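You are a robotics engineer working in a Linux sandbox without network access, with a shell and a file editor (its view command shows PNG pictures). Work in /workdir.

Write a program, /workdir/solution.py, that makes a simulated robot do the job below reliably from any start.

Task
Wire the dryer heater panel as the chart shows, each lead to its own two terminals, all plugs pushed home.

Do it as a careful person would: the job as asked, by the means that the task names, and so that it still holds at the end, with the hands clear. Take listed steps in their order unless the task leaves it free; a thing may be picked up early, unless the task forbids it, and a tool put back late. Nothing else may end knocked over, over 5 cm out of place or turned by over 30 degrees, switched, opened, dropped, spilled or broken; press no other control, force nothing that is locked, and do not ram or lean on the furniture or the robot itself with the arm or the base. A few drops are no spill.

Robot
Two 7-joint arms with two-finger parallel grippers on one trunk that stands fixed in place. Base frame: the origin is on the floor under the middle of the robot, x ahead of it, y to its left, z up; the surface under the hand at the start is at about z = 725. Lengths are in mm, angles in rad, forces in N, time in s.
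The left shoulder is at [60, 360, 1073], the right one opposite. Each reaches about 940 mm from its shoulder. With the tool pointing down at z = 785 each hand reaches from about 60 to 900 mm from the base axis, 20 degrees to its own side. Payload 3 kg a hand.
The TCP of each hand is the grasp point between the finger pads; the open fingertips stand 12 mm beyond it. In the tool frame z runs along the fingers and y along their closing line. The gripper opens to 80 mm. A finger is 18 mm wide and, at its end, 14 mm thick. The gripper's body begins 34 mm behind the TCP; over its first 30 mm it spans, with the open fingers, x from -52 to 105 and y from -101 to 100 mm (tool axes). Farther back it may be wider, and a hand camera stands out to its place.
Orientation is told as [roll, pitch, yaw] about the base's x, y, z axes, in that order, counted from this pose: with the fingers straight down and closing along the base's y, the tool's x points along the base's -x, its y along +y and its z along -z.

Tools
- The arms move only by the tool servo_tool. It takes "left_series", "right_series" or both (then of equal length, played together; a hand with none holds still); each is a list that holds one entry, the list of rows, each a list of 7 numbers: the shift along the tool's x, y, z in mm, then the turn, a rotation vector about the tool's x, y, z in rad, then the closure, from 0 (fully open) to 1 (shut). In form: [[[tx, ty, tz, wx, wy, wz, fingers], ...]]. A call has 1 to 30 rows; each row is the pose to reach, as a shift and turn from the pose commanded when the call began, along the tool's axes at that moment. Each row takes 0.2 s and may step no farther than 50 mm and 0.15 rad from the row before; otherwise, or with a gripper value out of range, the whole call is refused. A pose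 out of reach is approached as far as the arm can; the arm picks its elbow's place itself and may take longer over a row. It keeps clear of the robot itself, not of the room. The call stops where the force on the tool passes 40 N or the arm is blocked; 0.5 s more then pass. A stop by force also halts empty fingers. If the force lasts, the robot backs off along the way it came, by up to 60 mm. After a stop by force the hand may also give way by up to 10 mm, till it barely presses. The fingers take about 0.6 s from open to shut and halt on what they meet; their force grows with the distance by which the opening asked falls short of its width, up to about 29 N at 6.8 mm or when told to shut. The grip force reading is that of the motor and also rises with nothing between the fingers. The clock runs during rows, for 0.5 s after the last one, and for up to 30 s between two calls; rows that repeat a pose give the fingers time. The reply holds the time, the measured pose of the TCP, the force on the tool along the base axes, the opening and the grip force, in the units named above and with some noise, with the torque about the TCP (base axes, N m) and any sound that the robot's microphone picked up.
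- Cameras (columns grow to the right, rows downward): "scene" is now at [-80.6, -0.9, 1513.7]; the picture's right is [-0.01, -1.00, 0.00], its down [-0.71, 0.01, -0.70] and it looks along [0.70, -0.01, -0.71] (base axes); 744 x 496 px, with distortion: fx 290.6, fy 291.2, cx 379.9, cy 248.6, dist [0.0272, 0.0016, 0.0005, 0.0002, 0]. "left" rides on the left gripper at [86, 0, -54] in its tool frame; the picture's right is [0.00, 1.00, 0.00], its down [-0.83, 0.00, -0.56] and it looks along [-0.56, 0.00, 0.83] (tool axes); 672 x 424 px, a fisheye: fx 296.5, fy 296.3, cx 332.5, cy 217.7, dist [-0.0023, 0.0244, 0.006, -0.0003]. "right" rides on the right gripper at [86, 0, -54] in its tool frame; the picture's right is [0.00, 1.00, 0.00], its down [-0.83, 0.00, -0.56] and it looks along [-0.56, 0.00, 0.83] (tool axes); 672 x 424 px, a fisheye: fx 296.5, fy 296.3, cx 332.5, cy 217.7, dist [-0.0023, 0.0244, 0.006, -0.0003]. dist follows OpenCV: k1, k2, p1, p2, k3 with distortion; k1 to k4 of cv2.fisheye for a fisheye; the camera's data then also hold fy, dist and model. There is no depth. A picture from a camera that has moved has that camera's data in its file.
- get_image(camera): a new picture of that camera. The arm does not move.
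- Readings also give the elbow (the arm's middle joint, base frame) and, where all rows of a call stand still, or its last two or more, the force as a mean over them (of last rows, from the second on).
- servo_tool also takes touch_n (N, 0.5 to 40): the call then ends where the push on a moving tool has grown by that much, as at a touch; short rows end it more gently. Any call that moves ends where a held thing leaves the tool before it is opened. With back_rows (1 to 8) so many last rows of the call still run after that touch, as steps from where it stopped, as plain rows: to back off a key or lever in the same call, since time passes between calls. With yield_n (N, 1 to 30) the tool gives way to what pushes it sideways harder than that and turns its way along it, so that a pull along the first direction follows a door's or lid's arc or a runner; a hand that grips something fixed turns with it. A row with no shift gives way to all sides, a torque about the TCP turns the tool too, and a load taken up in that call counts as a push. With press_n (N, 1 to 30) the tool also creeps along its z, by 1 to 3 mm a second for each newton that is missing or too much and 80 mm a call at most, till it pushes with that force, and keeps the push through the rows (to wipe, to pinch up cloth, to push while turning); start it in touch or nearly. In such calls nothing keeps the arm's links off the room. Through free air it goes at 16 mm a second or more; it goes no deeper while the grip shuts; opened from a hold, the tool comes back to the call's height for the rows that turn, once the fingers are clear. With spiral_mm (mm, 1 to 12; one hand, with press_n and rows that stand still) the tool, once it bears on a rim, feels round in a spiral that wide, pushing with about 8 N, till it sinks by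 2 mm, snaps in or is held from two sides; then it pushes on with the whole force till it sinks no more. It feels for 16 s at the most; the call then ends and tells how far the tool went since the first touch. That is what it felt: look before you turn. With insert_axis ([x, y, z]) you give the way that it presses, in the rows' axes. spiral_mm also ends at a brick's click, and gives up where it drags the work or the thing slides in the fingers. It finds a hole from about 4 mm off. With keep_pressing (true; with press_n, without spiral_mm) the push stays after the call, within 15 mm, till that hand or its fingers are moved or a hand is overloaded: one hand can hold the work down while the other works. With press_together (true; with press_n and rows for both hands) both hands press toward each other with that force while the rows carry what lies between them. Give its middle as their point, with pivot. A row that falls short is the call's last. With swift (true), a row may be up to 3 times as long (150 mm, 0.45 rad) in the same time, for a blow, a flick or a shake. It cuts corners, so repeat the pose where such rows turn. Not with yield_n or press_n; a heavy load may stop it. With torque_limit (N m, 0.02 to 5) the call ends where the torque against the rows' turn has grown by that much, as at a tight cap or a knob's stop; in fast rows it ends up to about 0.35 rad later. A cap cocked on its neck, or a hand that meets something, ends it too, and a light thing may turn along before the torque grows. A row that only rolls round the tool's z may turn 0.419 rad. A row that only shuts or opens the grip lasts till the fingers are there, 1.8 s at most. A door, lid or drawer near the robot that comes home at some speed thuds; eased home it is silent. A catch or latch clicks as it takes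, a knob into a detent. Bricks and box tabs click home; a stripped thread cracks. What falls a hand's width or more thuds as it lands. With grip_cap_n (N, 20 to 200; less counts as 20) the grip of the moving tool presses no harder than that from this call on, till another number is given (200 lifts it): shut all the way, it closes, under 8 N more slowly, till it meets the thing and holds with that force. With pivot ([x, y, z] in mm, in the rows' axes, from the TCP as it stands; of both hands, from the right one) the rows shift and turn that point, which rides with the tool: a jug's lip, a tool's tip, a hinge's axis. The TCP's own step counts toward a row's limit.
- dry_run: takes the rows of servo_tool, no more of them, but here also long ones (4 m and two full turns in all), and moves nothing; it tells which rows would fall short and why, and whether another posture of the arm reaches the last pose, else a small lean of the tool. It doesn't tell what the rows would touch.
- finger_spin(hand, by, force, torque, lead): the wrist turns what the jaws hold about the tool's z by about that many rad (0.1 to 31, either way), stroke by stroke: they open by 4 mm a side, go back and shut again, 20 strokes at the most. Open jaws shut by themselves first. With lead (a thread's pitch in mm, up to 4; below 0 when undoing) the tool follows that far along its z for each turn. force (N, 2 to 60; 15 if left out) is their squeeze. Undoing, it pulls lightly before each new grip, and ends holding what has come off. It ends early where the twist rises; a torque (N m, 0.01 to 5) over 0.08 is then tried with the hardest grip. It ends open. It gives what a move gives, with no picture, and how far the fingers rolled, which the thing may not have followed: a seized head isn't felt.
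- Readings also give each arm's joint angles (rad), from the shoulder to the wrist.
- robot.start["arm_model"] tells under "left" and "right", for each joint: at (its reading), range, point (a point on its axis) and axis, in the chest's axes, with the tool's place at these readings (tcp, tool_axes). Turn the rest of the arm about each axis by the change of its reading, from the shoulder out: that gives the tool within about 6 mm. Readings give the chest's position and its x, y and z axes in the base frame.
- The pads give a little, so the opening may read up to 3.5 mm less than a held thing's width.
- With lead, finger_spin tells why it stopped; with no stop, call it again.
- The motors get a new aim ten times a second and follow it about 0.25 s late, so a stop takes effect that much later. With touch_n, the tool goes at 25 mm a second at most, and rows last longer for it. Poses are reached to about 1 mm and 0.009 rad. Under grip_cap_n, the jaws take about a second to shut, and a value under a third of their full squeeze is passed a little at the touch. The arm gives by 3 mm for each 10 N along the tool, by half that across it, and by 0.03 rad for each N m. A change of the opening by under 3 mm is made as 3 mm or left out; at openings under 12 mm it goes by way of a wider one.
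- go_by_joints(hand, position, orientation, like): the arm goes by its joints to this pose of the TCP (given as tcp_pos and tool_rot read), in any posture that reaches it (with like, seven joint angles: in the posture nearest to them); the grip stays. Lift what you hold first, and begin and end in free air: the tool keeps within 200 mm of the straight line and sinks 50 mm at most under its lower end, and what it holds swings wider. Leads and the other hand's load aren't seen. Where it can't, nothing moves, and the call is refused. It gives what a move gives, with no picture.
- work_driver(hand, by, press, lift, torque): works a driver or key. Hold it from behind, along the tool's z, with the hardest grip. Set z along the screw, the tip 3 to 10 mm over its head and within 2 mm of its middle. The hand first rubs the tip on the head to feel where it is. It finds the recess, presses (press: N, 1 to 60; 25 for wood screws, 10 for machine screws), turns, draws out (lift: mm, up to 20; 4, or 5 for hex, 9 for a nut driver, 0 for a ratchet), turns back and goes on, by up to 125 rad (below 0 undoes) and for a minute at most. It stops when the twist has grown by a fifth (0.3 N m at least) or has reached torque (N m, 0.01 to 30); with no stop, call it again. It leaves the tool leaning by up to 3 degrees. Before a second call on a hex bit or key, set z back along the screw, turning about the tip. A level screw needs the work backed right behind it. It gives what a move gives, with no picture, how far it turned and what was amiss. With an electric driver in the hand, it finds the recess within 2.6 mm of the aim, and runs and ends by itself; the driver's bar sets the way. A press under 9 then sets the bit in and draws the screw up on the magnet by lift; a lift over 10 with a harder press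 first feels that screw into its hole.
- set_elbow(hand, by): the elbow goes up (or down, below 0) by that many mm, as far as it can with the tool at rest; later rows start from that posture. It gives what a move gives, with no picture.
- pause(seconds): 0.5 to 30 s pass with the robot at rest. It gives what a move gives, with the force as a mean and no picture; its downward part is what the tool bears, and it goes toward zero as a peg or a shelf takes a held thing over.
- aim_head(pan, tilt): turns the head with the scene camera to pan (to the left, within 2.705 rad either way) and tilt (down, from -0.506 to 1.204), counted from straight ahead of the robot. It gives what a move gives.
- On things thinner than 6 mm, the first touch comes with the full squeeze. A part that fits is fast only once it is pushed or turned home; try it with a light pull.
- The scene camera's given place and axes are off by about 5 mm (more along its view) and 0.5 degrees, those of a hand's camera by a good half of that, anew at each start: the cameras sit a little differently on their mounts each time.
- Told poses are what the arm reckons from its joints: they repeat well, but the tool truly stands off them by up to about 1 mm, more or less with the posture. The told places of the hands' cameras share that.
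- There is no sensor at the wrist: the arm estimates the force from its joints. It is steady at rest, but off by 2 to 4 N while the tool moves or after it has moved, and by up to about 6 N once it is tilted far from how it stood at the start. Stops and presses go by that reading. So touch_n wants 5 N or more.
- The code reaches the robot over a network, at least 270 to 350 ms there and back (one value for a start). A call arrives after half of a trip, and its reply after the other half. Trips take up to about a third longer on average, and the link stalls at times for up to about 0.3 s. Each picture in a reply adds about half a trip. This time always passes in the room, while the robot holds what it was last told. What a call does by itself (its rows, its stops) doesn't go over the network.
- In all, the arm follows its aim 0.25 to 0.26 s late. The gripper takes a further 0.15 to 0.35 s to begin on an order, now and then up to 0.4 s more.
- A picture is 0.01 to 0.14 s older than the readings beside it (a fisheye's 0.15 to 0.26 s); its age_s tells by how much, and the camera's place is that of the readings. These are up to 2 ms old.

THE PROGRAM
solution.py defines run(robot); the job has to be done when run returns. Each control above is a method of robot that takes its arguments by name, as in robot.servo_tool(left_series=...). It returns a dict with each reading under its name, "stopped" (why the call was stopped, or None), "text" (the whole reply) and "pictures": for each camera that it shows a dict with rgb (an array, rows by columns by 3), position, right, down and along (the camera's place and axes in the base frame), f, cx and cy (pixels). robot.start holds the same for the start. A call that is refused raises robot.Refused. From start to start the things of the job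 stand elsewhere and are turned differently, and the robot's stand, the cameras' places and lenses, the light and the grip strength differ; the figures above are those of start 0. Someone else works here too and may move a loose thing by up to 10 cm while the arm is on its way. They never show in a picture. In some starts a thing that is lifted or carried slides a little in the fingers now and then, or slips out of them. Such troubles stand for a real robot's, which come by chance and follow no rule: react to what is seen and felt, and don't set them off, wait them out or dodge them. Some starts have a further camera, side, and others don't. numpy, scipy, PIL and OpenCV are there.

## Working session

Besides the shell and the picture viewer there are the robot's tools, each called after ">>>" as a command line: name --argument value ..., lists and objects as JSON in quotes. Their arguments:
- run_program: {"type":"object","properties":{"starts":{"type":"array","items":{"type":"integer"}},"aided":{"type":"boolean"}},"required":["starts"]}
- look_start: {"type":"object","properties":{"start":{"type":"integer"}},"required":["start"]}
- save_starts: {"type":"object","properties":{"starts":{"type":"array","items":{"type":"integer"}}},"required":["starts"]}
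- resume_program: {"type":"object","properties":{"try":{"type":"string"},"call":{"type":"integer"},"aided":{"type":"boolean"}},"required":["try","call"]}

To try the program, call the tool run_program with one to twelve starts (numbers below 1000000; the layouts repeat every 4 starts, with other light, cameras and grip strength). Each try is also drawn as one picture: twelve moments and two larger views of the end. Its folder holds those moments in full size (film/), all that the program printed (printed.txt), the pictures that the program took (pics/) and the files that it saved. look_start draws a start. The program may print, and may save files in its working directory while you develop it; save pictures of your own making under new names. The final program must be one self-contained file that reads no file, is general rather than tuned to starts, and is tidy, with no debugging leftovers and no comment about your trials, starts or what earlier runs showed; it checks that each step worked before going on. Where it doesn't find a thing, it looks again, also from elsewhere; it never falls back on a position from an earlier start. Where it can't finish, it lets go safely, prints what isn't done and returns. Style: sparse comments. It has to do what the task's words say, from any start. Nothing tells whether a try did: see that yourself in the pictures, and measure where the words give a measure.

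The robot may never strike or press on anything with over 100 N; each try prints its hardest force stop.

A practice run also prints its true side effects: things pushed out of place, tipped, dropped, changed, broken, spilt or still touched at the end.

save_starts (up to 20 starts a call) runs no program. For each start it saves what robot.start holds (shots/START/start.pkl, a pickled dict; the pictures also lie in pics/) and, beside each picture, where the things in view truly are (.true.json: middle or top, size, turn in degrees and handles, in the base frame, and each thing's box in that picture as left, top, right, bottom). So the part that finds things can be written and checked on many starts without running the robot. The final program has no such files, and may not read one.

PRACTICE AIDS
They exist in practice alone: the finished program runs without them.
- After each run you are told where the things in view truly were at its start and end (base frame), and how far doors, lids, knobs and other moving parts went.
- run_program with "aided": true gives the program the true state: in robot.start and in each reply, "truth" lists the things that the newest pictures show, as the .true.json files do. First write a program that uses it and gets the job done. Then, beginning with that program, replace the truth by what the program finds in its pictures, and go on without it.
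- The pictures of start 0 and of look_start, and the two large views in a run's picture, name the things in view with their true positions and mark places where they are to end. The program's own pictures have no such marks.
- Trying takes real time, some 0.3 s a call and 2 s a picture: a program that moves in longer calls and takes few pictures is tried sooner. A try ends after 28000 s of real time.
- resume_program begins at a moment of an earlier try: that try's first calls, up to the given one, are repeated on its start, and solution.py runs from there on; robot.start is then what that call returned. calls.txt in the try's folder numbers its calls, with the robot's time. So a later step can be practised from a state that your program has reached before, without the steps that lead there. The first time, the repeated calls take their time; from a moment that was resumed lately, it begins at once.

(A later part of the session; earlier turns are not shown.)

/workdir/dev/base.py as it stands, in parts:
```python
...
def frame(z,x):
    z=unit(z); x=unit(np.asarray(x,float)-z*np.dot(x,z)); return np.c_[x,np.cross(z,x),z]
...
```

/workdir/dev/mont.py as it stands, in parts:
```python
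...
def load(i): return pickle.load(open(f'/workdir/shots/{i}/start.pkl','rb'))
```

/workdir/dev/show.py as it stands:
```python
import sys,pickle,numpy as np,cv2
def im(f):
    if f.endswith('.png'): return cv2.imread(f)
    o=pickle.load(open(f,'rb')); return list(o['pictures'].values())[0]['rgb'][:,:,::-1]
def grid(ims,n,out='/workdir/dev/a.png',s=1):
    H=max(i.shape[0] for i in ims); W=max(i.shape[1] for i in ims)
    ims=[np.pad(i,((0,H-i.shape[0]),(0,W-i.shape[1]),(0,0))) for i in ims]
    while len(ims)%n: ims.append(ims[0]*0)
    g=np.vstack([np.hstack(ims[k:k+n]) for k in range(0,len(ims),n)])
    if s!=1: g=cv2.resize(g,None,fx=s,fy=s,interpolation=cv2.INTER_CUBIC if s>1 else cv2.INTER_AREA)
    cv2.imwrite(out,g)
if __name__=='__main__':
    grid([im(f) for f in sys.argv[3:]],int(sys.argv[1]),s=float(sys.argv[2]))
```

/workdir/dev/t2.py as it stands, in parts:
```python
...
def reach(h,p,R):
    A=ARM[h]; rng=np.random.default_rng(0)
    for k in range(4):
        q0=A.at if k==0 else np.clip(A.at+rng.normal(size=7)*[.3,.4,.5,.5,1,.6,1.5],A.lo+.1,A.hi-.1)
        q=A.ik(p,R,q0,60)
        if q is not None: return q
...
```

```bash
cd /workdir; cat dev/e8.py; echo ------; cat dev/e7.py; ls shots/0 shots/0/pics; cat shots/0/pics/000_left.true.json | head -80
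```

```text
def plugs(b,h,name,col='blue'):
    o=b.pic(h,name); T=[t for t in o['truth'] if t['name']==col+' plug']
    t=min(T,key=lambda t:t['centre'][2]); p,R=b.pose(h)
    print(name,t['centre'],'tilt',t['tilt'],'tool',np.round(R.T@(t['centre']-p),1)); return np.array(t['centre'])
def run(robot):
    b=Bot(robot); h='left'; r='right'
    b.call('pause',seconds=3)
    for n,(phi,roll,lat) in enumerate([(27,0,0),(27,20,0),(27,0,22),(27,10,11),(27,-20,0),(20,20,0)]):
        R=insR(70,90-phi); f=hd(70); R=rot(f,np.radians(roll))@R
        p=np.array([np.sin(np.radians(phi)),0,np.cos(np.radians(phi))]); ct=np.array([0,0,3.5])+3*p+2*np.array([-p[2],0,p[0]])
        print('--',phi,roll,lat,ct.round(1))
        b.move(r,np.array([639,67,800])-f*70,R,grip=.2); b.call('pause',seconds=3)
        c=plugs(b,r,f'{n}a')
        g=c-R@ct+np.cross(f,UP)*lat
        b.move(r,g-f*60,R); b.move(r,g,R,step=8); b.move(r,g,R); plugs(b,r,f'{n}b')
        brief('shut',b.move(r,grip=1),r); plugs(b,r,f'{n}c'); b.pic(h,f'{n}d')
        b.move(r,grip=.2); b.move(r,g-f*70,R,step=10)
------
def plugs(b,h,name,col='blue'):
    o=b.pic(h,name); T=[t for t in o['truth'] if t['name']==col+' plug']
    print(name,[(t['centre'],t['tilt'],t['yaw'],t['foot_top_z']) for t in T if t['centre'][1]<60]); return T
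def run(robot):
    b=Bot(robot); h='left'; r='right'
    p0,R=b.pose(r)
    ax=[float(a) for a in R.T@-UP]
    brief('press',b.move(r,p0-UP*5,R,step=1),r); plugs(b,r,'a')
    for k in range(1,7): brief('pull',b.move(r,p0+UP*k*2,R),r)
    plugs(b,r,'a')
    for off in ([0,0,0],[2,0,0],[0,-2.5,0],[-3.5,0,0],[3,3,0]):
        g=p0+np.array([.5,0,0])+off
        b.move(r,g+UP*14,R); b.move(r,g+UP*12,R);b.move(r,g+UP*12,R)
        print('OFF',off); plugs(b,r,'a')
        brief('touch',b.move(r,g-UP*3,R,step=1.5,touch_n=20),r); plugs(b,r,'a')
        b.move(r,g+UP*14,R,step=3); b.move(r,g+UP*11,R)
        rows=[[0,0,0,0,0,0,1]]*3
        o=b.call('servo_tool',right_series=[rows],press_n=20,spiral_mm=4,insert_axis=ax)
        brief('spiral',o,r); plugs(b,r,'a')
        b.move(r,b.pose(r)[0]+UP*14,R,step=3)
shots/0:
pics
start.pkl

shots/0/pics:
000_left.json
000_left.png
000_left.true.json
000_right.json
000_right.png
000_right.true.json
000_scene.json
000_scene.png
000_scene.true.json
{"time_s": 0.0, "things": [{"name": "red lead", "centre": [766.0, -244.0, 728.0], "corners": [[865.0, -187.0, 730.0], [865.0, -187.0, 730.0], [660.0, -281.0, 730.0], [660.0, -281.0, 730.0]], "top_z": 730.0, "box": [41, 149, 123, 258]}, {"name": "red plug", "centre": [640.0, -283.0, 730.0], "size": [11.0, 12.0, 42.0], "yaw": -173.0, "tilt": 90, "foot_top_z": [725.0, 736.0], "box": [29, 136, 46, 164]}, {"name": "red plug", "centre": [882.0, -177.0, 730.0], "size": [11.0, 12.0, 42.0], "yaw": -150.0, "tilt": 90, "foot_top_z": [725.0, 736.0], "box": [120, 257, 137, 274]}, {"name": "orange lead", "centre": [742.0, 393.0, 728.0], "corners": [[856.0, 377.0, 730.0], [628.0, 410.0, 730.0], [628.0, 410.0, 730.0], [856.0, 377.0, 730.0]], "top_z": 730.0, "box": [438, 117, 504, 262]}, {"name": "orange plug",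 "centre": [609.0, 413.0, 730.0], "size": [11.0, 12.0, 42.0], "yaw": 178.0, "tilt": 90, "foot_top_z": [725.0, 736.0], "box": [493, 89, 515, 125]}, {"name": "orange plug", "centre": [875.0, 374.0, 730.0], "size": [11.0, 12.0, 42.0], "yaw": 164.0, "tilt": 90, "foot_top_z": [725.0, 736.0], "box": [432, 260, 444, 279]}, {"name": "yellow lead", "centre": [787.0, 302.0, 728.0], "corners": [[902.0, 308.0, 730.0], [902.0, 308.0, 730.0], [672.0, 297.0, 730.0], [672.0, 297.0, 730.0]], "top_z": 730.0, "box": [394, 150, 411, 283]}, {"name": "yellow plug", "centre": [652.0, 296.0, 730.0], "size": [11.0, 12.0, 42.0], "yaw": -171.0, "tilt": 90, "foot_top_z": [725.0, 736.0], "box": [404, 116, 419, 151]}, {"name": "yellow plug", "centre": [921.0, 309.0, 730.0], "size": [11.0, 12.0, 42.0], "yaw": 176.0, "tilt": 90, "foot_top_z": [725.0, 736.0], "box": [391, 282, 399, 299]}, {"name": "blue lead", "centre": [694.0, 272.0, 728.0], "corners": [[808.0, 277.0, 730.0], [808.0, 277.0, 730.0], [578.0, 268.0, 730.0], [578.0, 268.0, 730.0]], "top_z": 730.0, "box": [378, 70, 399, 239]}, {"name": "blue plug", "centre": [559.0, 267.0, 730.0], "size": [11.0, 12.0, 42.0], "yaw": -170.0, "tilt": 90, "foot_top_z": [725.0, 736.0], "box": [384, 32, 401, 71]}, {"name": "blue plug", "centre": [828.0, 278.0, 730.0], "size": [11.0, 12.0, 42.0], "yaw": 177.0, "tilt": 90, "foot_top_z": [725.0, 736.0], "box": [378, 237, 387, 259]}, {"name": "purple lead", "centre": [790.0, -241.0, 729.0], "corners": [[903.0, -260.0, 730.0], [678.0, -216.0, 730.0], [678.0, -216.0, 730.0], [903.0, -260.0, 730.0]], "top_z": 730.0, "box": [69, 164, 104, 270]}, {"name": "purple plug", "centre": [658.0, -212.0, 730.0], "size": [11.0, 12.0, 42.0], "yaw": 160.0, "tilt": 90, "foot_top_z": [725.0, 736.0], "box": [60, 142, 73, 169]}, {"name":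 "purple plug", "centre": [923.0, -261.0, 730.0], "size": [11.0, 12.0, 42.0], "yaw": -174.0, "tilt": 90, "foot_top_z": [725.0, 736.0], "box": [101, 269, 111, 284]}, {"name": "white lead", "centre": [792.0, -363.0, 728.0], "corners": [[907.0, -354.0, 730.0], [907.0, -354.0, 730.0], [677.0, -371.0, 730.0], [677.0, -371.0, 730.0]], "top_z": 730.0, "box": [19, 167, 75, 268]}]}
```

View /workdir/start0/pics/000_scene.png

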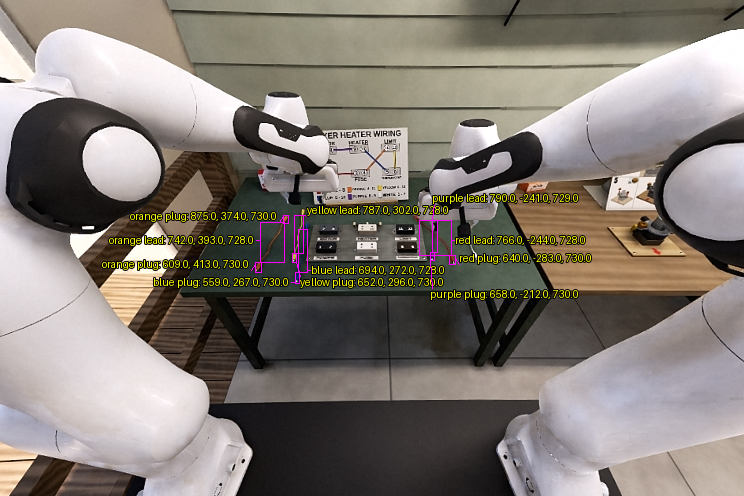

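```bash
cd /workdir; python3 dev/show.py 2 1 shots/0/pics/000_left.png shots/0/pics/000_right.png shots/1/pics/000_left.png shots/1/pics/000_right.png shots/2/pics/000_left.png shots/2/pics/000_right.png shots/3/pics/000_left.png shots/3/pics/000_right.png; python3 - <<'E'
import pickle
for i in range(20):
    s=pickle.load(open(f'/workdir/shots/{i}/start.pkl','rb'))
    print(i,s['left_tcp_pos'],s['left_tool_rot'],s['right_tcp_pos'],s['right_tool_rot'],s['chest position'],list(s['pictures']))
E
```

```text
0 [632.9, 202.8, 1004.4] [0.0, 0.0, 0.0] [529.5, -212.5, 985.4] [0.0, 0.0, 0.0] [-0.0, -0.0, 1073.2] ['scene', 'right', 'left']
1 [477.4, 203.6, 1038.3] [0.0, 0.0, 0.0] [581.2, -219.1, 1012.2] [0.0, 0.0, 0.0] [0.3, -0.0, 1073.2] ['scene', 'right', 'left']
2 [613.6, 303.1, 992.4] [0.0, -0.002, -0.002] [555.9, -220.2, 1035.2] [0.0, 0.0, 0.0] [-0.1, -0.1, 1072.8] ['scene', 'right', 'left']
3 [580.0, 273.5, 1043.3] [0.0, 0.0, 0.0] [604.3, -316.2, 1049.4] [0.0, 0.0, 0.0] [0.1, 0.1, 1073.0] ['scene', 'right', 'left']
4 [554.4, 240.6, 976.9] [-0.002, -0.002, 0.002] [559.6, -308.5, 1076.8] [0.0, 0.002, 0.0] [-0.0, 0.0, 1073.1] ['scene', 'right', 'left', 'side']
5 [530.2, 210.9, 1037.8] [0.0, 0.0, 0.0] [536.9, -204.4, 1060.5] [0.0, 0.0, 0.0] [-0.0, 0.1, 1072.9] ['scene', 'right', 'left', 'side']
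6 [505.7, 181.8, 991.6] [0.0, 0.0, 0.0] [588.9, -220.9, 984.5] [0.0, 0.0, 0.0] [0.1, -0.0, 1072.9] ['scene', 'right', 'left']
7 [547.1, 238.8, 977.7] [0.0, -0.002, -0.002] [610.0, -341.8, 992.3] [0.0, 0.0, 0.0] [0.1, -0.0, 1073.1] ['scene', 'right', 'left', 'side']
8 [530.9, 154.9, 987.7] [0.0, 0.0, 0.0] [528.9, -183.4, 1046.8] [0.0, 0.0, -0.002] [0.2, 0.1, 1072.9] ['scene', 'right', 'left']
9 [614.0, 299.9, 1081.4] [0.0, -0.002, 0.0] [565.5, -246.0, 1008.8] [0.0, 0.0, -0.002] [0.1, -0.1, 1072.9] ['scene', 'right', 'left']
10 [516.6, 239.5, 1004.5] [0.0, 0.0, 0.001] [585.8, -200.6, 1006.9] [0.0, -0.002, 0.0] [-0.1, 0.0, 1072.9] ['scene', 'right', 'left', 'side']
11 [581.4, 167.6, 1035.7] [0.0, 0.002, 0.0] [510.1, -212.3, 1016.2] [0.0, 0.0, 0.002] [0.1, 0.1, 1073.0] ['scene', 'right', 'left', 'side']
12 [492.2, 183.7, 986.4] [-0.002, 0.0, 0.002] [528.9, -300.2, 1039.8] [0.0, 0.002, 0.0] [-0.2, 0.1, 1073.1] ['scene', 'right', 'left']
13 [600.2, 288.5, 1075.7] [0.0, 0.0, -0.004] [557.8, -209.1, 1031.0] [0.0, -0.002, -0.002] [-0.1, -0.1, 1073.1] ['scene', 'right', 'left']
14 [649.4, 242.8, 997.9] [0.0, 0.0, 0.0] [504.6, -202.2, 1015.4] [0.0, 0.0, 0.0] [-0.0, 0.2, 1073.0] ['scene', 'right', 'left', 'side']
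15 [574.4, 268.4, 1022.8] [-0.002, 0.0, 0.005] [509.2, -293.5, 1032.3] [0.0, 0.0, 0.0] [0.1, 0.1, 1073.1] ['scene', 'right', 'left']
16 [473.9, 220.5, 989.5] [0.0, 0.0, 0.0] [585.5, -211.8, 1026.2] [0.0, -0.002, 0.0] [-0.1, 0.0, 1073.0] ['scene', 'right', 'left']
17 [483.7, 240.3, 1014.6] [0.0, 0.002, 0.0] [606.6, -286.3, 1076.5] [0.0, 0.0, 0.0] [-0.1, -0.0, 1072.9] ['scene', 'right', 'left']
18 [585.2, 203.0, 1077.8] [0.0, 0.0, 0.0] [486.1, -278.0, 1016.8] [0.0, -0.002, 0.002] [0.1, 0.0, 1073.0] ['scene', 'right', 'left', 'side']
19 [622.1, 184.5, 1053.5] [0.0, -0.002, 0.0] [532.4, -230.2, 1005.7] [0.0, 0.0, 0.0] [-0.1, -0.1, 1072.9] ['scene', 'right', 'left', 'side']
```

View /workdir/dev/a.png

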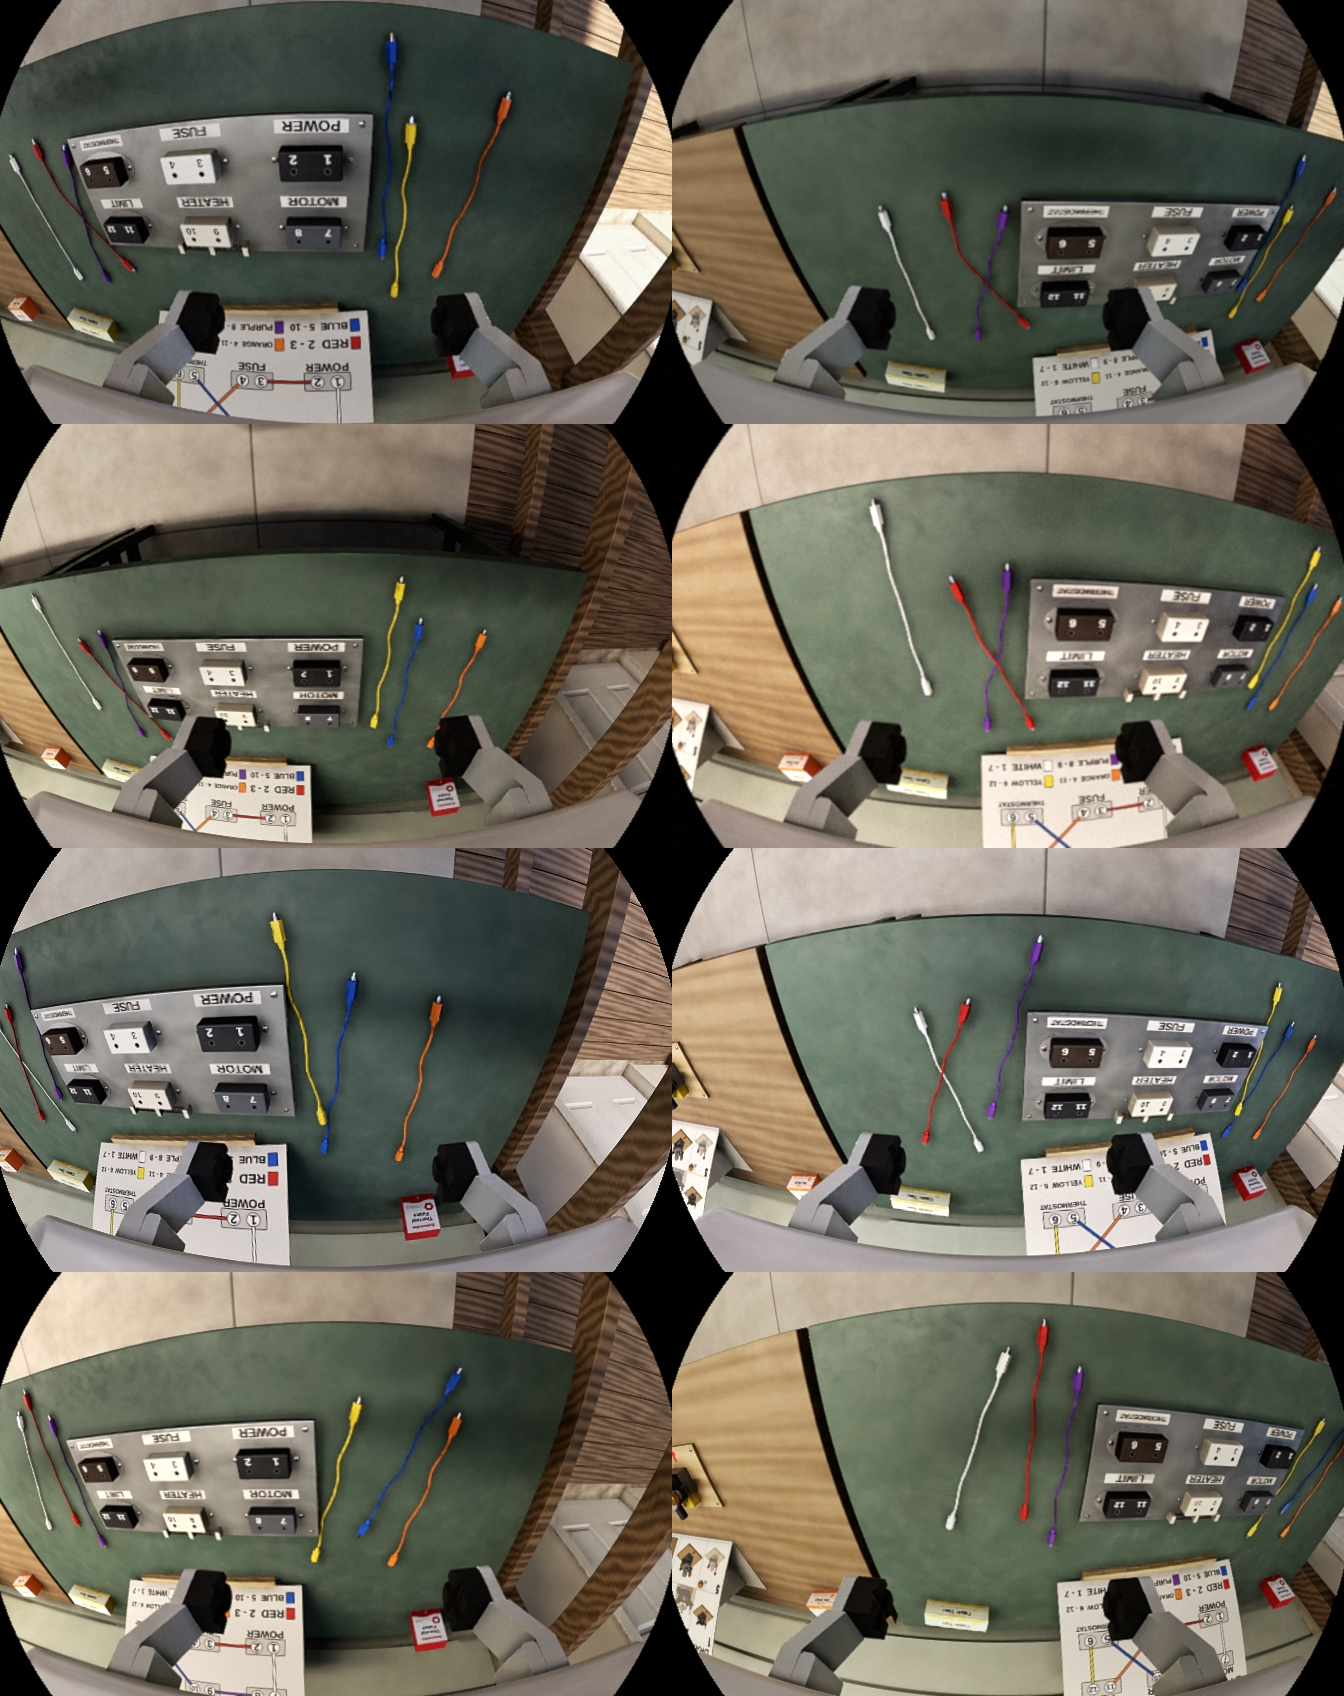

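```bash
mkdir -p /workdir/src && cd /workdir/src && cat > m0_head.py <<'E'
"""Wire the heater panel as its chart shows.

Each lead is lifted by one end. Each hand in turn takes the plug that hangs
down, so that both plugs end up pin down in the fingers; then the two are
pushed into their terminals one after the other.
"""
import itertools
import re

import cv2
import numpy as np
from scipy import ndimage, optimize, sparse
from scipy.sparse import csgraph
from scipy.spatial import cKDTree
from scipy.spatial.transform import Rotation

HANDS = ("left", "right")
SIDE = {"left": 1, "right": -1}
OTHER = {"left": "right", "right": "left"}
UP = np.array([0.0, 0.0, 1.0])
TABLE_Z = 725.0


class Trouble(Exception):
    """A step did not work out."""


# ---------------------------------------------------------------- geometry

def unit(v):
    v = np.asarray(v, float)
    return v / (np.linalg.norm(v, axis=-1, keepdims=True) + 1e-12)


def norm(v):
    return np.linalg.norm(v, axis=-1)


def heading(yaw):
    return np.array([np.cos(np.radians(yaw)), np.sin(np.radians(yaw)), 0.0])


def bearing(v):
    return float(np.degrees(np.arctan2(v[1], v[0])))


def turn(vector):
    return cv2.Rodrigues(np.asarray(vector, float))[0]


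def turn_vector(R):
    return Rotation.from_matrix(R).as_rotvec()


def attitude(yaw, pitch=90.0):
    """Tool axes with the fingers `pitch` degrees below level and the camera behind them."""
    ahead, s, c = heading(yaw), np.sin(np.radians(pitch)), np.cos(np.radians(pitch))
    x, z = -UP * c - ahead * s, ahead * c - UP * s
    return np.column_stack([x, np.cross(z, x), z])


def between(a, b, share):
    return a[0] + (b[0] - a[0]) * share, a[1] @ turn(turn_vector(a[1].T @ b[1]) * share)


E
cat > m1_arm.py <<'E'
class Arm:
    """Kinematics of one arm."""

    REST = np.array([0.1, 0.5, 0.2, 1.9, 0.0, 1.0, -0.6])
    EASE = np.array([0.7, 0.2, 0.7, 0.1, 0.25, 0.5, 0.03])

    def __init__(self, start, hand):
        model = start["arm_model"][hand]
        axes, origin = np.array(start["chest axes"]).T, np.array(start["chest position"])
        self.at = np.array(model["at"])
        self.low, self.high = np.array(model["range"]).T
        self.points = np.array(model["point"]) @ axes.T + origin
        self.axes = unit(model["axis"]) @ axes.T
        self.tcp = axes @ np.array(model["tcp"]) + origin
        self.R = Rotation.from_matrix(axes @ np.array(model["tool_axes"]).T).as_matrix()
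        self.cross = np.array([np.cross(np.eye(3), a) for a in self.axes])

    def forward(self, q):
        angle = (q - self.at)[:, None, None]
        turns = np.eye(3) + np.sin(angle) * self.cross + (1 - np.cos(angle)) * self.cross @ self.cross
        R, shift, points, axes = np.eye(3), np.zeros(3), np.zeros((7, 3)), np.zeros((7, 3))
        for i in range(7):
            points[i], axes[i] = R @ self.points[i] + shift, R @ self.axes[i]
            R = R @ turns[i]
            shift = points[i] - R @ self.points[i]
        return R @ self.tcp + shift, R @ self.R, points, axes

    def solve(self, p, R):
        """An easy posture that reaches the pose, or None."""
        q, low, high = self.REST.copy(), self.low + 0.35, self.high - 0.35
        low[3] = 0.6
        for i in range(60):
            tcp, now, points, axes = self.forward(q)
            error = np.r_[(p - tcp) / 300, cv2.Rodrigues(R @ now.T)[0].ravel()]
            J = np.r_[np.cross(axes, tcp - points).T / 300, axes.T]
            over, weight = q - np.clip(q, low, high), min(1e5, 30 * 2.0 ** i)
            damping = self.EASE + 20 * (over != 0) + 0.5 + 0.05 * weight * norm(error)
            step = np.linalg.solve(weight * J.T @ J + np.diag(damping),
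                                   weight * J.T @ error - self.EASE * (q - self.REST) - 20 * over)
            size = np.abs(step).max() + 1e-12
            q = np.clip(q + step * min(1, 0.4 / size), self.low + 0.03, self.high - 0.03)
            if i > 12 and size < 2e-3:
                break
        return q if norm(error) < 2e-3 else None

    def strain(self, p, R):
        """How near to its limits the arm is in this pose; inf if out of reach."""
        q = self.solve(p, R)
        if q is None:
            return np.inf
        room = np.minimum(q - self.low, self.high - q)
        room[3] = min(room[3], q[3] - 0.45)
        return float(np.sum(np.maximum(0, 0.45 - room) ** 2) * 10 + 0.1 * self.EASE @ (q - self.REST) ** 2)


def hull(gap):
    """The gripper as boxes (low corner, high corner) in the tool frame."""
    tip, root = gap / 2 + 14, gap / 2 + 27
    return np.array([[[-9, -tip, -5], [9, tip, 12]], [[-10, -root, -34], [10, root, -5]],
                     [[-21, -101, -100], [21, 101, -34]], [[-52, -16, -81], [-21, 16, -42]],
                     [[72, -15, -79], [100, 15, -46]], [[21, -15, -100], [107, 15, -62]],
                     [[-44, -44, -240], [44, 44, -100]]], float)


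def clearance(pose, points, gap=12.0):
    """Signed distance of each point from the gripper."""
    boxes, local = hull(gap), ((points - pose[0]) @ pose[1])[:, None]
    out = np.maximum(boxes[:, 0] - local, local - boxes[:, 1])
    return (norm(np.maximum(out, 0)) + np.minimum(out.max(-1), 0)).min(-1)


def skin(pose, gap=12.0):
    """Points on the edges of the gripper's boxes."""
    shares = np.array([s for s in itertools.product(np.linspace(0, 1, 5), repeat=3)
                       if sum(v in (0, 1) for v in s) >= 2])
    boxes = hull(gap)[:, None]
    return (boxes[:, :, 0] + shares * (boxes[:, :, 1] - boxes[:, :, 0])).reshape(-1, 3) @ pose[1].T + pose[0]


def hands_apart(a, b):
    return min(clearance(a, skin(b)).min(), clearance(b, skin(a)).min())


E
cat > m2_cam.py <<'E'
# ------------------------------------------------------------------ cameras

CAMERA_AT = np.array([86.0, 0.0, -54.0])
CAMERA_ALONG = unit([-0.56, 0.0, 0.83])


def viewpoint(target, yaw, pitch, distance):
    R = attitude(yaw, pitch)
    return np.asarray(target, float) - R @ (CAMERA_AT + CAMERA_ALONG * distance), R


class View:
    """One picture of a hand's fisheye camera."""

    def __init__(self, picture, hand, pose, mount=np.zeros(6)):
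        self.hand, self.pose, self.rgb = hand, pose, np.ascontiguousarray(picture["rgb"])
        self.told_p = np.array(picture["position"], float)
        self.told_R = Rotation.from_matrix(np.c_[picture["right"], picture["down"], picture["along"]]).as_matrix()
        self.focal = np.array([picture["f"], picture.get("fy", picture["f"])])
        self.centre = np.array([picture["cx"], picture["cy"]])
        self.lens = np.r_[picture["dist"][3::-1], 1.0]
        self.remount(mount)

    def remount(self, mount):
        """Correct the camera's told place by a shift and a turn in its own axes."""
        self.p, self.R = self.told_p + self.told_R @ mount[:3], self.told_R @ turn(mount[3:])

    def project(self, points):
        v = (np.asarray(points, float) - self.p) @ self.R
        r = np.hypot(v[..., 0], v[..., 1]) + 1e-9
        angle = np.arctan2(r, v[..., 2])
        return v[..., :2] * (angle * np.polyval(self.lens, angle ** 2) / r)[..., None] * self.focal + self.centre

    def ray(self, pixels):
        m = (np.asarray(pixels, float) - self.centre) / self.focal
        angle = r = norm(m) + 1e-9
        for _ in range(10):
            angle = r / np.polyval(self.lens, angle ** 2)
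        return np.concatenate([m * (np.sin(angle) / r)[..., None], np.cos(angle)[..., None]], -1) @ self.R.T

    def on_level(self, pixels, z):
        ray = self.ray(pixels)
        return self.p + ray * ((z - self.p[2]) / ray[..., 2])[..., None]

    def sample(self, points, image=None):
        """The picture's values at a grid of points in space."""
        pixels = self.project(points).astype(np.float32)
        return cv2.remap(self.rgb if image is None else image, pixels, None, cv2.INTER_LINEAR)


E
cat > m4_rig.py <<'E'
# ------------------------------------------------------------------- motion

class Rig:
    """The robot, with moves given as poses in the base frame."""

    DOWN = np.diag([-1.0, 1.0, -1.0])

    def __init__(self, robot):
        self.robot, self.reading = robot, robot.start
        self.arms = {h: Arm(robot.start, h) for h in HANDS}
        self.opening = {h: 80.0 for h in HANDS}
        self.mount = {h: np.zeros(6) for h in HANDS}
        self.sounds = []

    def call(self, name, **arguments):
        reply = getattr(self.robot, name)(**arguments)
        if "left_tcp_pos" in reply:
            self.reading = reply
        self.sounds += re.findall(r"snap|pop", " ".join(re.findall(r"heard.*", reply["text"])))
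        return reply

    def pose(self, hand):
        R = Rotation.from_euler("xyz", self.reading[hand + "_tool_rot"]).as_matrix() @ self.DOWN
        return np.array(self.reading[hand + "_tcp_pos"], float), R

    def gap(self, hand):
        return self.reading[hand + "_finger_gap"]

    def force(self, hand):
        return np.array(self.reading[hand + "_contact_force"], float)

    def look(self, hand):
        picture = self.call("get_image", camera=hand)["pictures"][hand]
        return View(picture, hand, self.pose(hand), self.mount[hand])

    def wait(self, seconds):
        self.call("pause", seconds=seconds)

    def play(self, tracks, **options):
        series = {}
        for hand, track in tracks.items():
            p0, R0 = self.pose(hand)
            closure = 1 - self.opening[hand] / 80
            series[hand + "_series"] = [[np.r_[R0.T @ (p - p0), turn_vector(R0.T @ R), closure].tolist()
                                         for p, R in track]]
        return self.call("servo_tool", **series, **options)["stopped"]

    def move(self, paths, step=30.0, **options):
        """Lead one or both hands through equally many poses; returns why it stopped, if it did."""
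        tracks, last = {h: [] for h in paths}, {h: self.pose(h) for h in paths}
        for goals in zip(*paths.values()):
            goals = dict(zip(paths, goals))
            rows = max(max(norm(goals[h][0] - last[h][0]) / step,
                           norm(turn_vector(last[h][1].T @ goals[h][1])) / 0.11) for h in paths)
            for share in np.linspace(0, 1, int(rows) + 2)[1:]:
                for h in paths:
                    tracks[h].append(between(last[h], goals[h], share))
            last = goals
        for first in range(0, len(tracks[next(iter(paths))]), 30):
            part = {h: track[first:first + 30] for h, track in tracks.items()}
            stopped = self.play(part, **options)
            if stopped:
                return stopped
            if any(self.miss(h, part[h][-1]) > 10 for h in paths):
                return "fell short"
        return None

    def miss(self, hand, pose):
        p, R = self.pose(hand)
        return norm(p - pose[0]) + 60 * norm(turn_vector(R.T @ pose[1]))

    def go(self, hand, *poses, **options):
        stopped = self.move({hand: poses}, **options)
        if stopped:
            raise Trouble(f"the {hand} hand was stopped: {stopped}")

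    def go_both(self, paths, **options):
        stopped = self.move(paths, **options)
        if stopped:
            raise Trouble(f"the hands were stopped: {stopped}")

    def settle(self, hand, pose):
        for _ in range(3):
            if norm(self.pose(hand)[0] - pose[0]) < 0.45:
                break
            self.go(hand, pose)

    def swing(self, hand, pose):
        """Go by the joints, which also brings the arm into an easy posture."""
        posture = self.arms[hand].solve(*pose)
        if posture is None:
            raise Trouble(f"a pose is out of the {hand} hand's reach")
        angles = Rotation.from_matrix(pose[1] @ self.DOWN).as_euler("xyz")
        try:
            self.call("go_by_joints", hand=hand, position=pose[0].tolist(), orientation=angles.tolist(),
                      like=posture.tolist())
        except self.robot.Refused:
            self.go(hand, pose)
        if self.miss(hand, pose) > 10:
            raise Trouble(f"the {hand} hand did not arrive")

    def fingers(self, hand, opening):
        self.opening[hand] = opening
        self.play({hand: [self.pose(hand)]})
        for _ in range(3):
            gap = self.gap(hand)
            if abs(gap - opening) < 2 or (opening == 0 and gap < 14):
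                break
            self.wait(0.5)
        return self.gap(hand)


E
cat > /workdir/src/dbg.py <<'E'

# ---- development only
import pickle as _pk, time as _time, os as _os
np.set_printoptions(precision=1, suppress=True, linewidth=200)
_call = Rig.call
def _logged(self, name, **k):
    self.n = getattr(self, 'n', 0) + 1
    o = _call(self, name, **k)
    self.reply = o
    extra = [l for l in o['text'].split('\n') if l.strip() and not any(l.startswith(s) for s in ('t:', 'left_', 'right_', 'chest', 'head ', 'left joints', 'right joints'))]
    if name != 'get_image' and (extra or o['stopped']):
        print('   [%d %s t=%s] %s %s' % (self.n, name, o.get('t'), o['stopped'], extra))
    if name == 'get_image':
        self.truth = o.get('truth')
    return o
Rig.call = _logged
_look = Rig.look
def _saved(self, hand, tag=''):
    v = _look(self, hand)
    pic = dict(self.reply['pictures'][hand])
    pic['rgb'] = cv2.imencode('.png', pic['rgb'])[1]
    import sys
    who = tag or sys._getframe(1).f_code.co_name
    v.n = self.n
    _pk.dump(dict(pic=pic, hand=hand, pose=v.pose, mount=self.mount[hand], truth=self.truth, gap=self.gap(hand), other=self.pose(OTHER[hand]), other_gap=self.gap(OTHER[hand]), note=getattr(self, 'note', None)), open('v%04d_%s_%s.pkl' % (self.n, hand, who), 'wb'))
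    return v
Rig.look = _saved
E
cat > /workdir/dev/env2.py <<'E'
import sys,glob,pickle,os,time
sys.path.insert(0,'/workdir/dev')
for _f in sorted(glob.glob('/workdir/src/m[0-9]*.py')): exec(compile(open(_f).read(),_f,'exec'))
from show import grid
np.set_printoptions(precision=2,suppress=True,linewidth=200)
ST=pickle.load(open('/workdir/shots/0/start.pkl','rb'))
ARM={h:Arm(ST,h) for h in HANDS}
def load(f,mount=None):
    d=pickle.load(open(f,'rb')); pic=dict(d['pic']); pic['rgb']=cv2.imdecode(pic['rgb'],1)
    v=View(pic,d['hand'],d['pose'],d['mount'] if mount is None else mount); v.d=d; v.f=f; return v
def startviews(i):
    s=pickle.load(open(f'/workdir/shots/{i}/start.pkl','rb'))
    return [View(s['pictures'][h],h,(np.array(s[h+'_tcp_pos']),Rotation.from_euler('xyz',s[h+'_tool_rot']).as_matrix()@Rig.DOWN)) for h in HANDS]
def bgr(v): return np.ascontiguousarray((v.rgb if hasattr(v,'rgb') else v)[:,:,::-1])
E
cat > /workdir/dev/sv.py <<'E'
exec(open('/workdir/dev/env2.py').read())
ims=[]
for f in sys.argv[3:]:
    im=bgr(load(f)) if f.endswith('pkl') else cv2.imread(f)
    im=im.copy(); cv2.putText(im,os.path.basename(f)[:-4],(5,20),0,.6,(0,255,255),2); ims.append(im)
grid(ims,int(sys.argv[1]),s=float(sys.argv[2]))
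E
cd /workdir; python3 - <<'E'
exec(open('/workdir/dev/env2.py').read())
a=ARM['left']; print(a.forward(np.array(ST['left_joint angles']))[:2]); print(a.low,a.high)
t=time.time(); print(a.solve(np.array([690,11,780.]),attitude(-70,63)),time.time()-t)
print(attitude(0,90))
v=startviews(0)[0]; print(v.project([[652,296,730]]),v.lens)
print(hands_apart((np.array([690,60,780.]),attitude(-70,63)),(np.array([690,-60,780.]),attitude(70,63))))
E
cat dev/start0.py | head -c 600; grep -rn "heard" runs/*/printed.txt | head -5; grep -rn "Refused" dev/e*.py | head
```

```text
(array([ 633.24,  203.3 , 1004.57]), array([[-1.,  0., -0.],
       [ 0.,  1., -0.],
       [ 0., -0., -1.]]))
[-2.86 -1.73 -2.86  0.1  -2.86 -0.58 -3.65] [2.86 1.73 2.86 3.04 2.86 3.12 2.08]
[ 0.15  0.89  0.37  1.71  0.26  0.27 -1.11] 0.002483844757080078
[[-1. -0.  0.]
 [-0.  1.  0.]
 [-0.  0. -1.]]
[[412.   134.75]] [-0.    0.01  0.02 -0.    1.  ]
44.756079833261474
START= {'arm_model': {'left': {'at': [0.15882, 0.20525, 0.11414, 1.98165, -0.02845, 0.95644, 0.28658], 'range': [[-2.86234, 2.86234], [-1.72788, 1.72788], [-2.86234, 2.86234], [0.10472, 3.03687], [-2.86234, 2.86234], [-0.57596, 3.12414], [-3.64774, 2.07694]], 'point': [[60.0, 360.0, 0.0], [60.0, 360.0, 0.0], [123.6, 349.8, 309.4], [201.4, 327.8, 292.7], [548.5, 227.8, 138.6], [548.5, 227.8, 138.6], [632.9, 202.9, 31.5]], 'axis': [[0.0, 0.0, -1.0], [0.1582, 0.9874, 0.0], [-0.2013, 0.0323, -0.979], [0.2672, 0.9634, -0.0232], [-0.7835, 0.2312, 0.5767], [0.2831, 0.9591, 0.0], [0.0004, -0.0002, 1.0runs/009_start0/printed.txt:37:d t 84.0 [680.4, 2.5, 778.2] F [5.1, -1.3, 4.2] T [0.07, -0.25, -0.11] gap 10.1 28.5 None ['heard: snap']
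runs/010_start0/printed.txt:6:pull t 94.8 [678.9, 3.9, 789.2] F [-0.2, 2.0, -4.9] T [-0.02, -0.17, -0.06] gap 9.8 29.1 None ['heard: pop']
runs/010_start0/printed.txt:14:spiral t 111.6 [680.9, 1.8, 777.3] F [-1.9, 2.1, -3.4] T [-0.01, -0.37, -0.17] gap 9.8 29.4 stopped in row 3 (right hand): it sank and bears again, or is held from two sides; the commanded pose is now the measured one ['the right tool went since the first touch: [-0.1, -0.3, -7.8]', 'heard: snap', 'stopped in row 3 (right hand): it sank and bears again, or is held from two sides; the commanded pose is now the measured one']
runs/010_start0/printed.txt:20:spiral t 129.4 [681.4, 2.4, 777.2] F [-0.1, 2.4, -1.8] T [0.11, -0.15, -0.16] gap 9.8 29.3 stopped in row 3 (right hand): it sank and bears again, or is held from two sides; the commanded pose is now the measured one ['the right tool went since the first touch: [-2.4, 1.9, -9.8]', 'heard: snap', 'stopped in row 3 (right hand): it sank and bears again, or is held from two sides; the commanded pose is now the measured one']
runs/010_start0/printed.txt:26:spiral t 153.9 [681.3, 2.5, 775.7] F [1.4, 4.2, -4.7] T [-0.11, -0.14, -0.11] gap 9.8 29.1 stopped in row 3 (right hand): it sank and bears again, or is held from two sides; the commanded pose is now the measured one ['the right tool went since the first touch: [1.5, 2.6, -8.6]', 'heard: snap', 'stopped in row 3 (right hand): it sank and bears again, or is held from two sides; the commanded pose is now the measured one']
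dev/e1.py:18:    except robot.Refused as e: print('refused',e)
```

```bash
cd /workdir; cat > dev/x1.py <<'E'
def run(robot):
    rig=Rig(robot); C=np.array([738.,10,761])
    park=lambda h:(np.array([480.,SIDE[h]*400,1000]),attitude(-10*SIDE[h],90))
    rig.swing('right',park('right'))
    for h in HANDS:
        s=SIDE[h]
        for n,(t,yaw,pitch,d) in enumerate([([0,0,0],-20,90,280),([0,60,0],-75,65,220),([0,60,0],20,95,220),([-20,40,0],-45,115,200)]):
            try:
                rig.swing(h,viewpoint(C+np.array(t)*[1,s,1],yaw*s,pitch,d)); rig.look(h,'s%d'%n)
            except Trouble as e: print(h,n,e)
        rig.swing(h,viewpoint([1059,10+50*s,861],-20*s,58,380)); rig.look(h,'chart')
        rig.swing(h,viewpoint([720,320*s,725],-10*s,110,300)); rig.look(h,'leads')
        rig.swing(h,park(h))
E
cat src/m0* src/m1* src/m2* src/m4* src/dbg.py dev/x1.py > solution.py; python3 - <<'E'
exec(open('/workdir/dev/env2.py').read())
C=np.array([738.,10,761])
for h in HANDS:
    s=SIDE[h]
    V=[viewpoint(C+np.array(t)*[1,s,1],yaw*s,pitch,d) for t,yaw,pitch,d in [([0,0,0],-20,90,280),([0,60,0],-75,65,220),([0,60,0],20,95,220),([-20,40,0],-45,115,200)]]+[viewpoint([1059,10+50*s,861],-20*s,58,380),viewpoint([720,320*s,725],-10*s,110,300),(np.array([480.,SIDE[h]*400,1000]),attitude(-10*SIDE[h],90))]
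    for v in V: print(h,v[0],ARM[h].solve(*v),ARM[h].strain(*v),skin(v,80)[:,2].min())
E
```

```text
left [671.65  34.15 939.11] [ 0.26  0.59  0.27  1.59 -0.18  0.98  0.24] 0.006371314612192031 927.1100435549793
left [715.27 154.84 861.69] [ 0.03  0.63  0.25  1.82  0.47  0.55 -1.47] 0.01887192976899277 847.0090080236191
left [713.83  61.2  892.11] [ 0.24  0.77  0.23  1.39 -0.12  1.06  0.82] 0.012201482755444148 879.3737408864018
left [734.84  33.16 873.25] None inf 858.5685263146563
left [ 828.19  144.01 1015.29] [ 0.12  0.61  0.18  1.55 -0.1   0.44 -0.03] 0.01875077079068676 1000.3471365028269
left [709.89 321.78 935.92] [ 0.    0.67  0.09  1.39 -0.09  1.43 -0.06] 0.014925107953614843 921.5675981572033
left [ 480.  400. 1000.] [-0.1  -0.28  0.    2.58  0.    0.85 -0.27] 0.023745337102712906 988.0
right [671.65 -14.15 939.11] [ 0.29  0.62  0.28  1.54 -0.19  1.01  0.27] 0.007806536631384283 927.1100435549793
right [ 715.27 -134.84  861.69] [ 0.05  0.65  0.26  1.8   0.44  0.54 -1.42] 0.0186037087920664 847.0090080236191
right [713.83 -41.2  892.11] [ 0.27  0.81  0.24  1.34 -0.13  1.08  0.85] 0.014176906411972301 879.3737408864018
right [734.84 -13.16 873.25] None inf 858.5685263146563
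right [ 828.19 -124.01 1015.29] [ 0.14  0.63  0.18  1.51 -0.14  0.45  0.02] 0.01885143017713872 1000.3471365028269
right [ 709.89 -321.78  935.92] [ 0.    0.67  0.09  1.39 -0.09  1.43 -0.06] 0.014942647311062146 921.5675981572033
right [ 480. -400. 1000.] [-0.1  -0.28  0.    2.58  0.    0.85 -0.27] 0.023712515113452518 988.0
```

```bash
cd /workdir; sed -i 's/(\[-20,40,0\],-45,115,200)/([-30,70,0],-40,110,190)/' dev/x1.py; cat src/m0* src/m1* src/m2* src/m4* src/dbg.py dev/x1.py > solution.py
```

```text
(no output)
```

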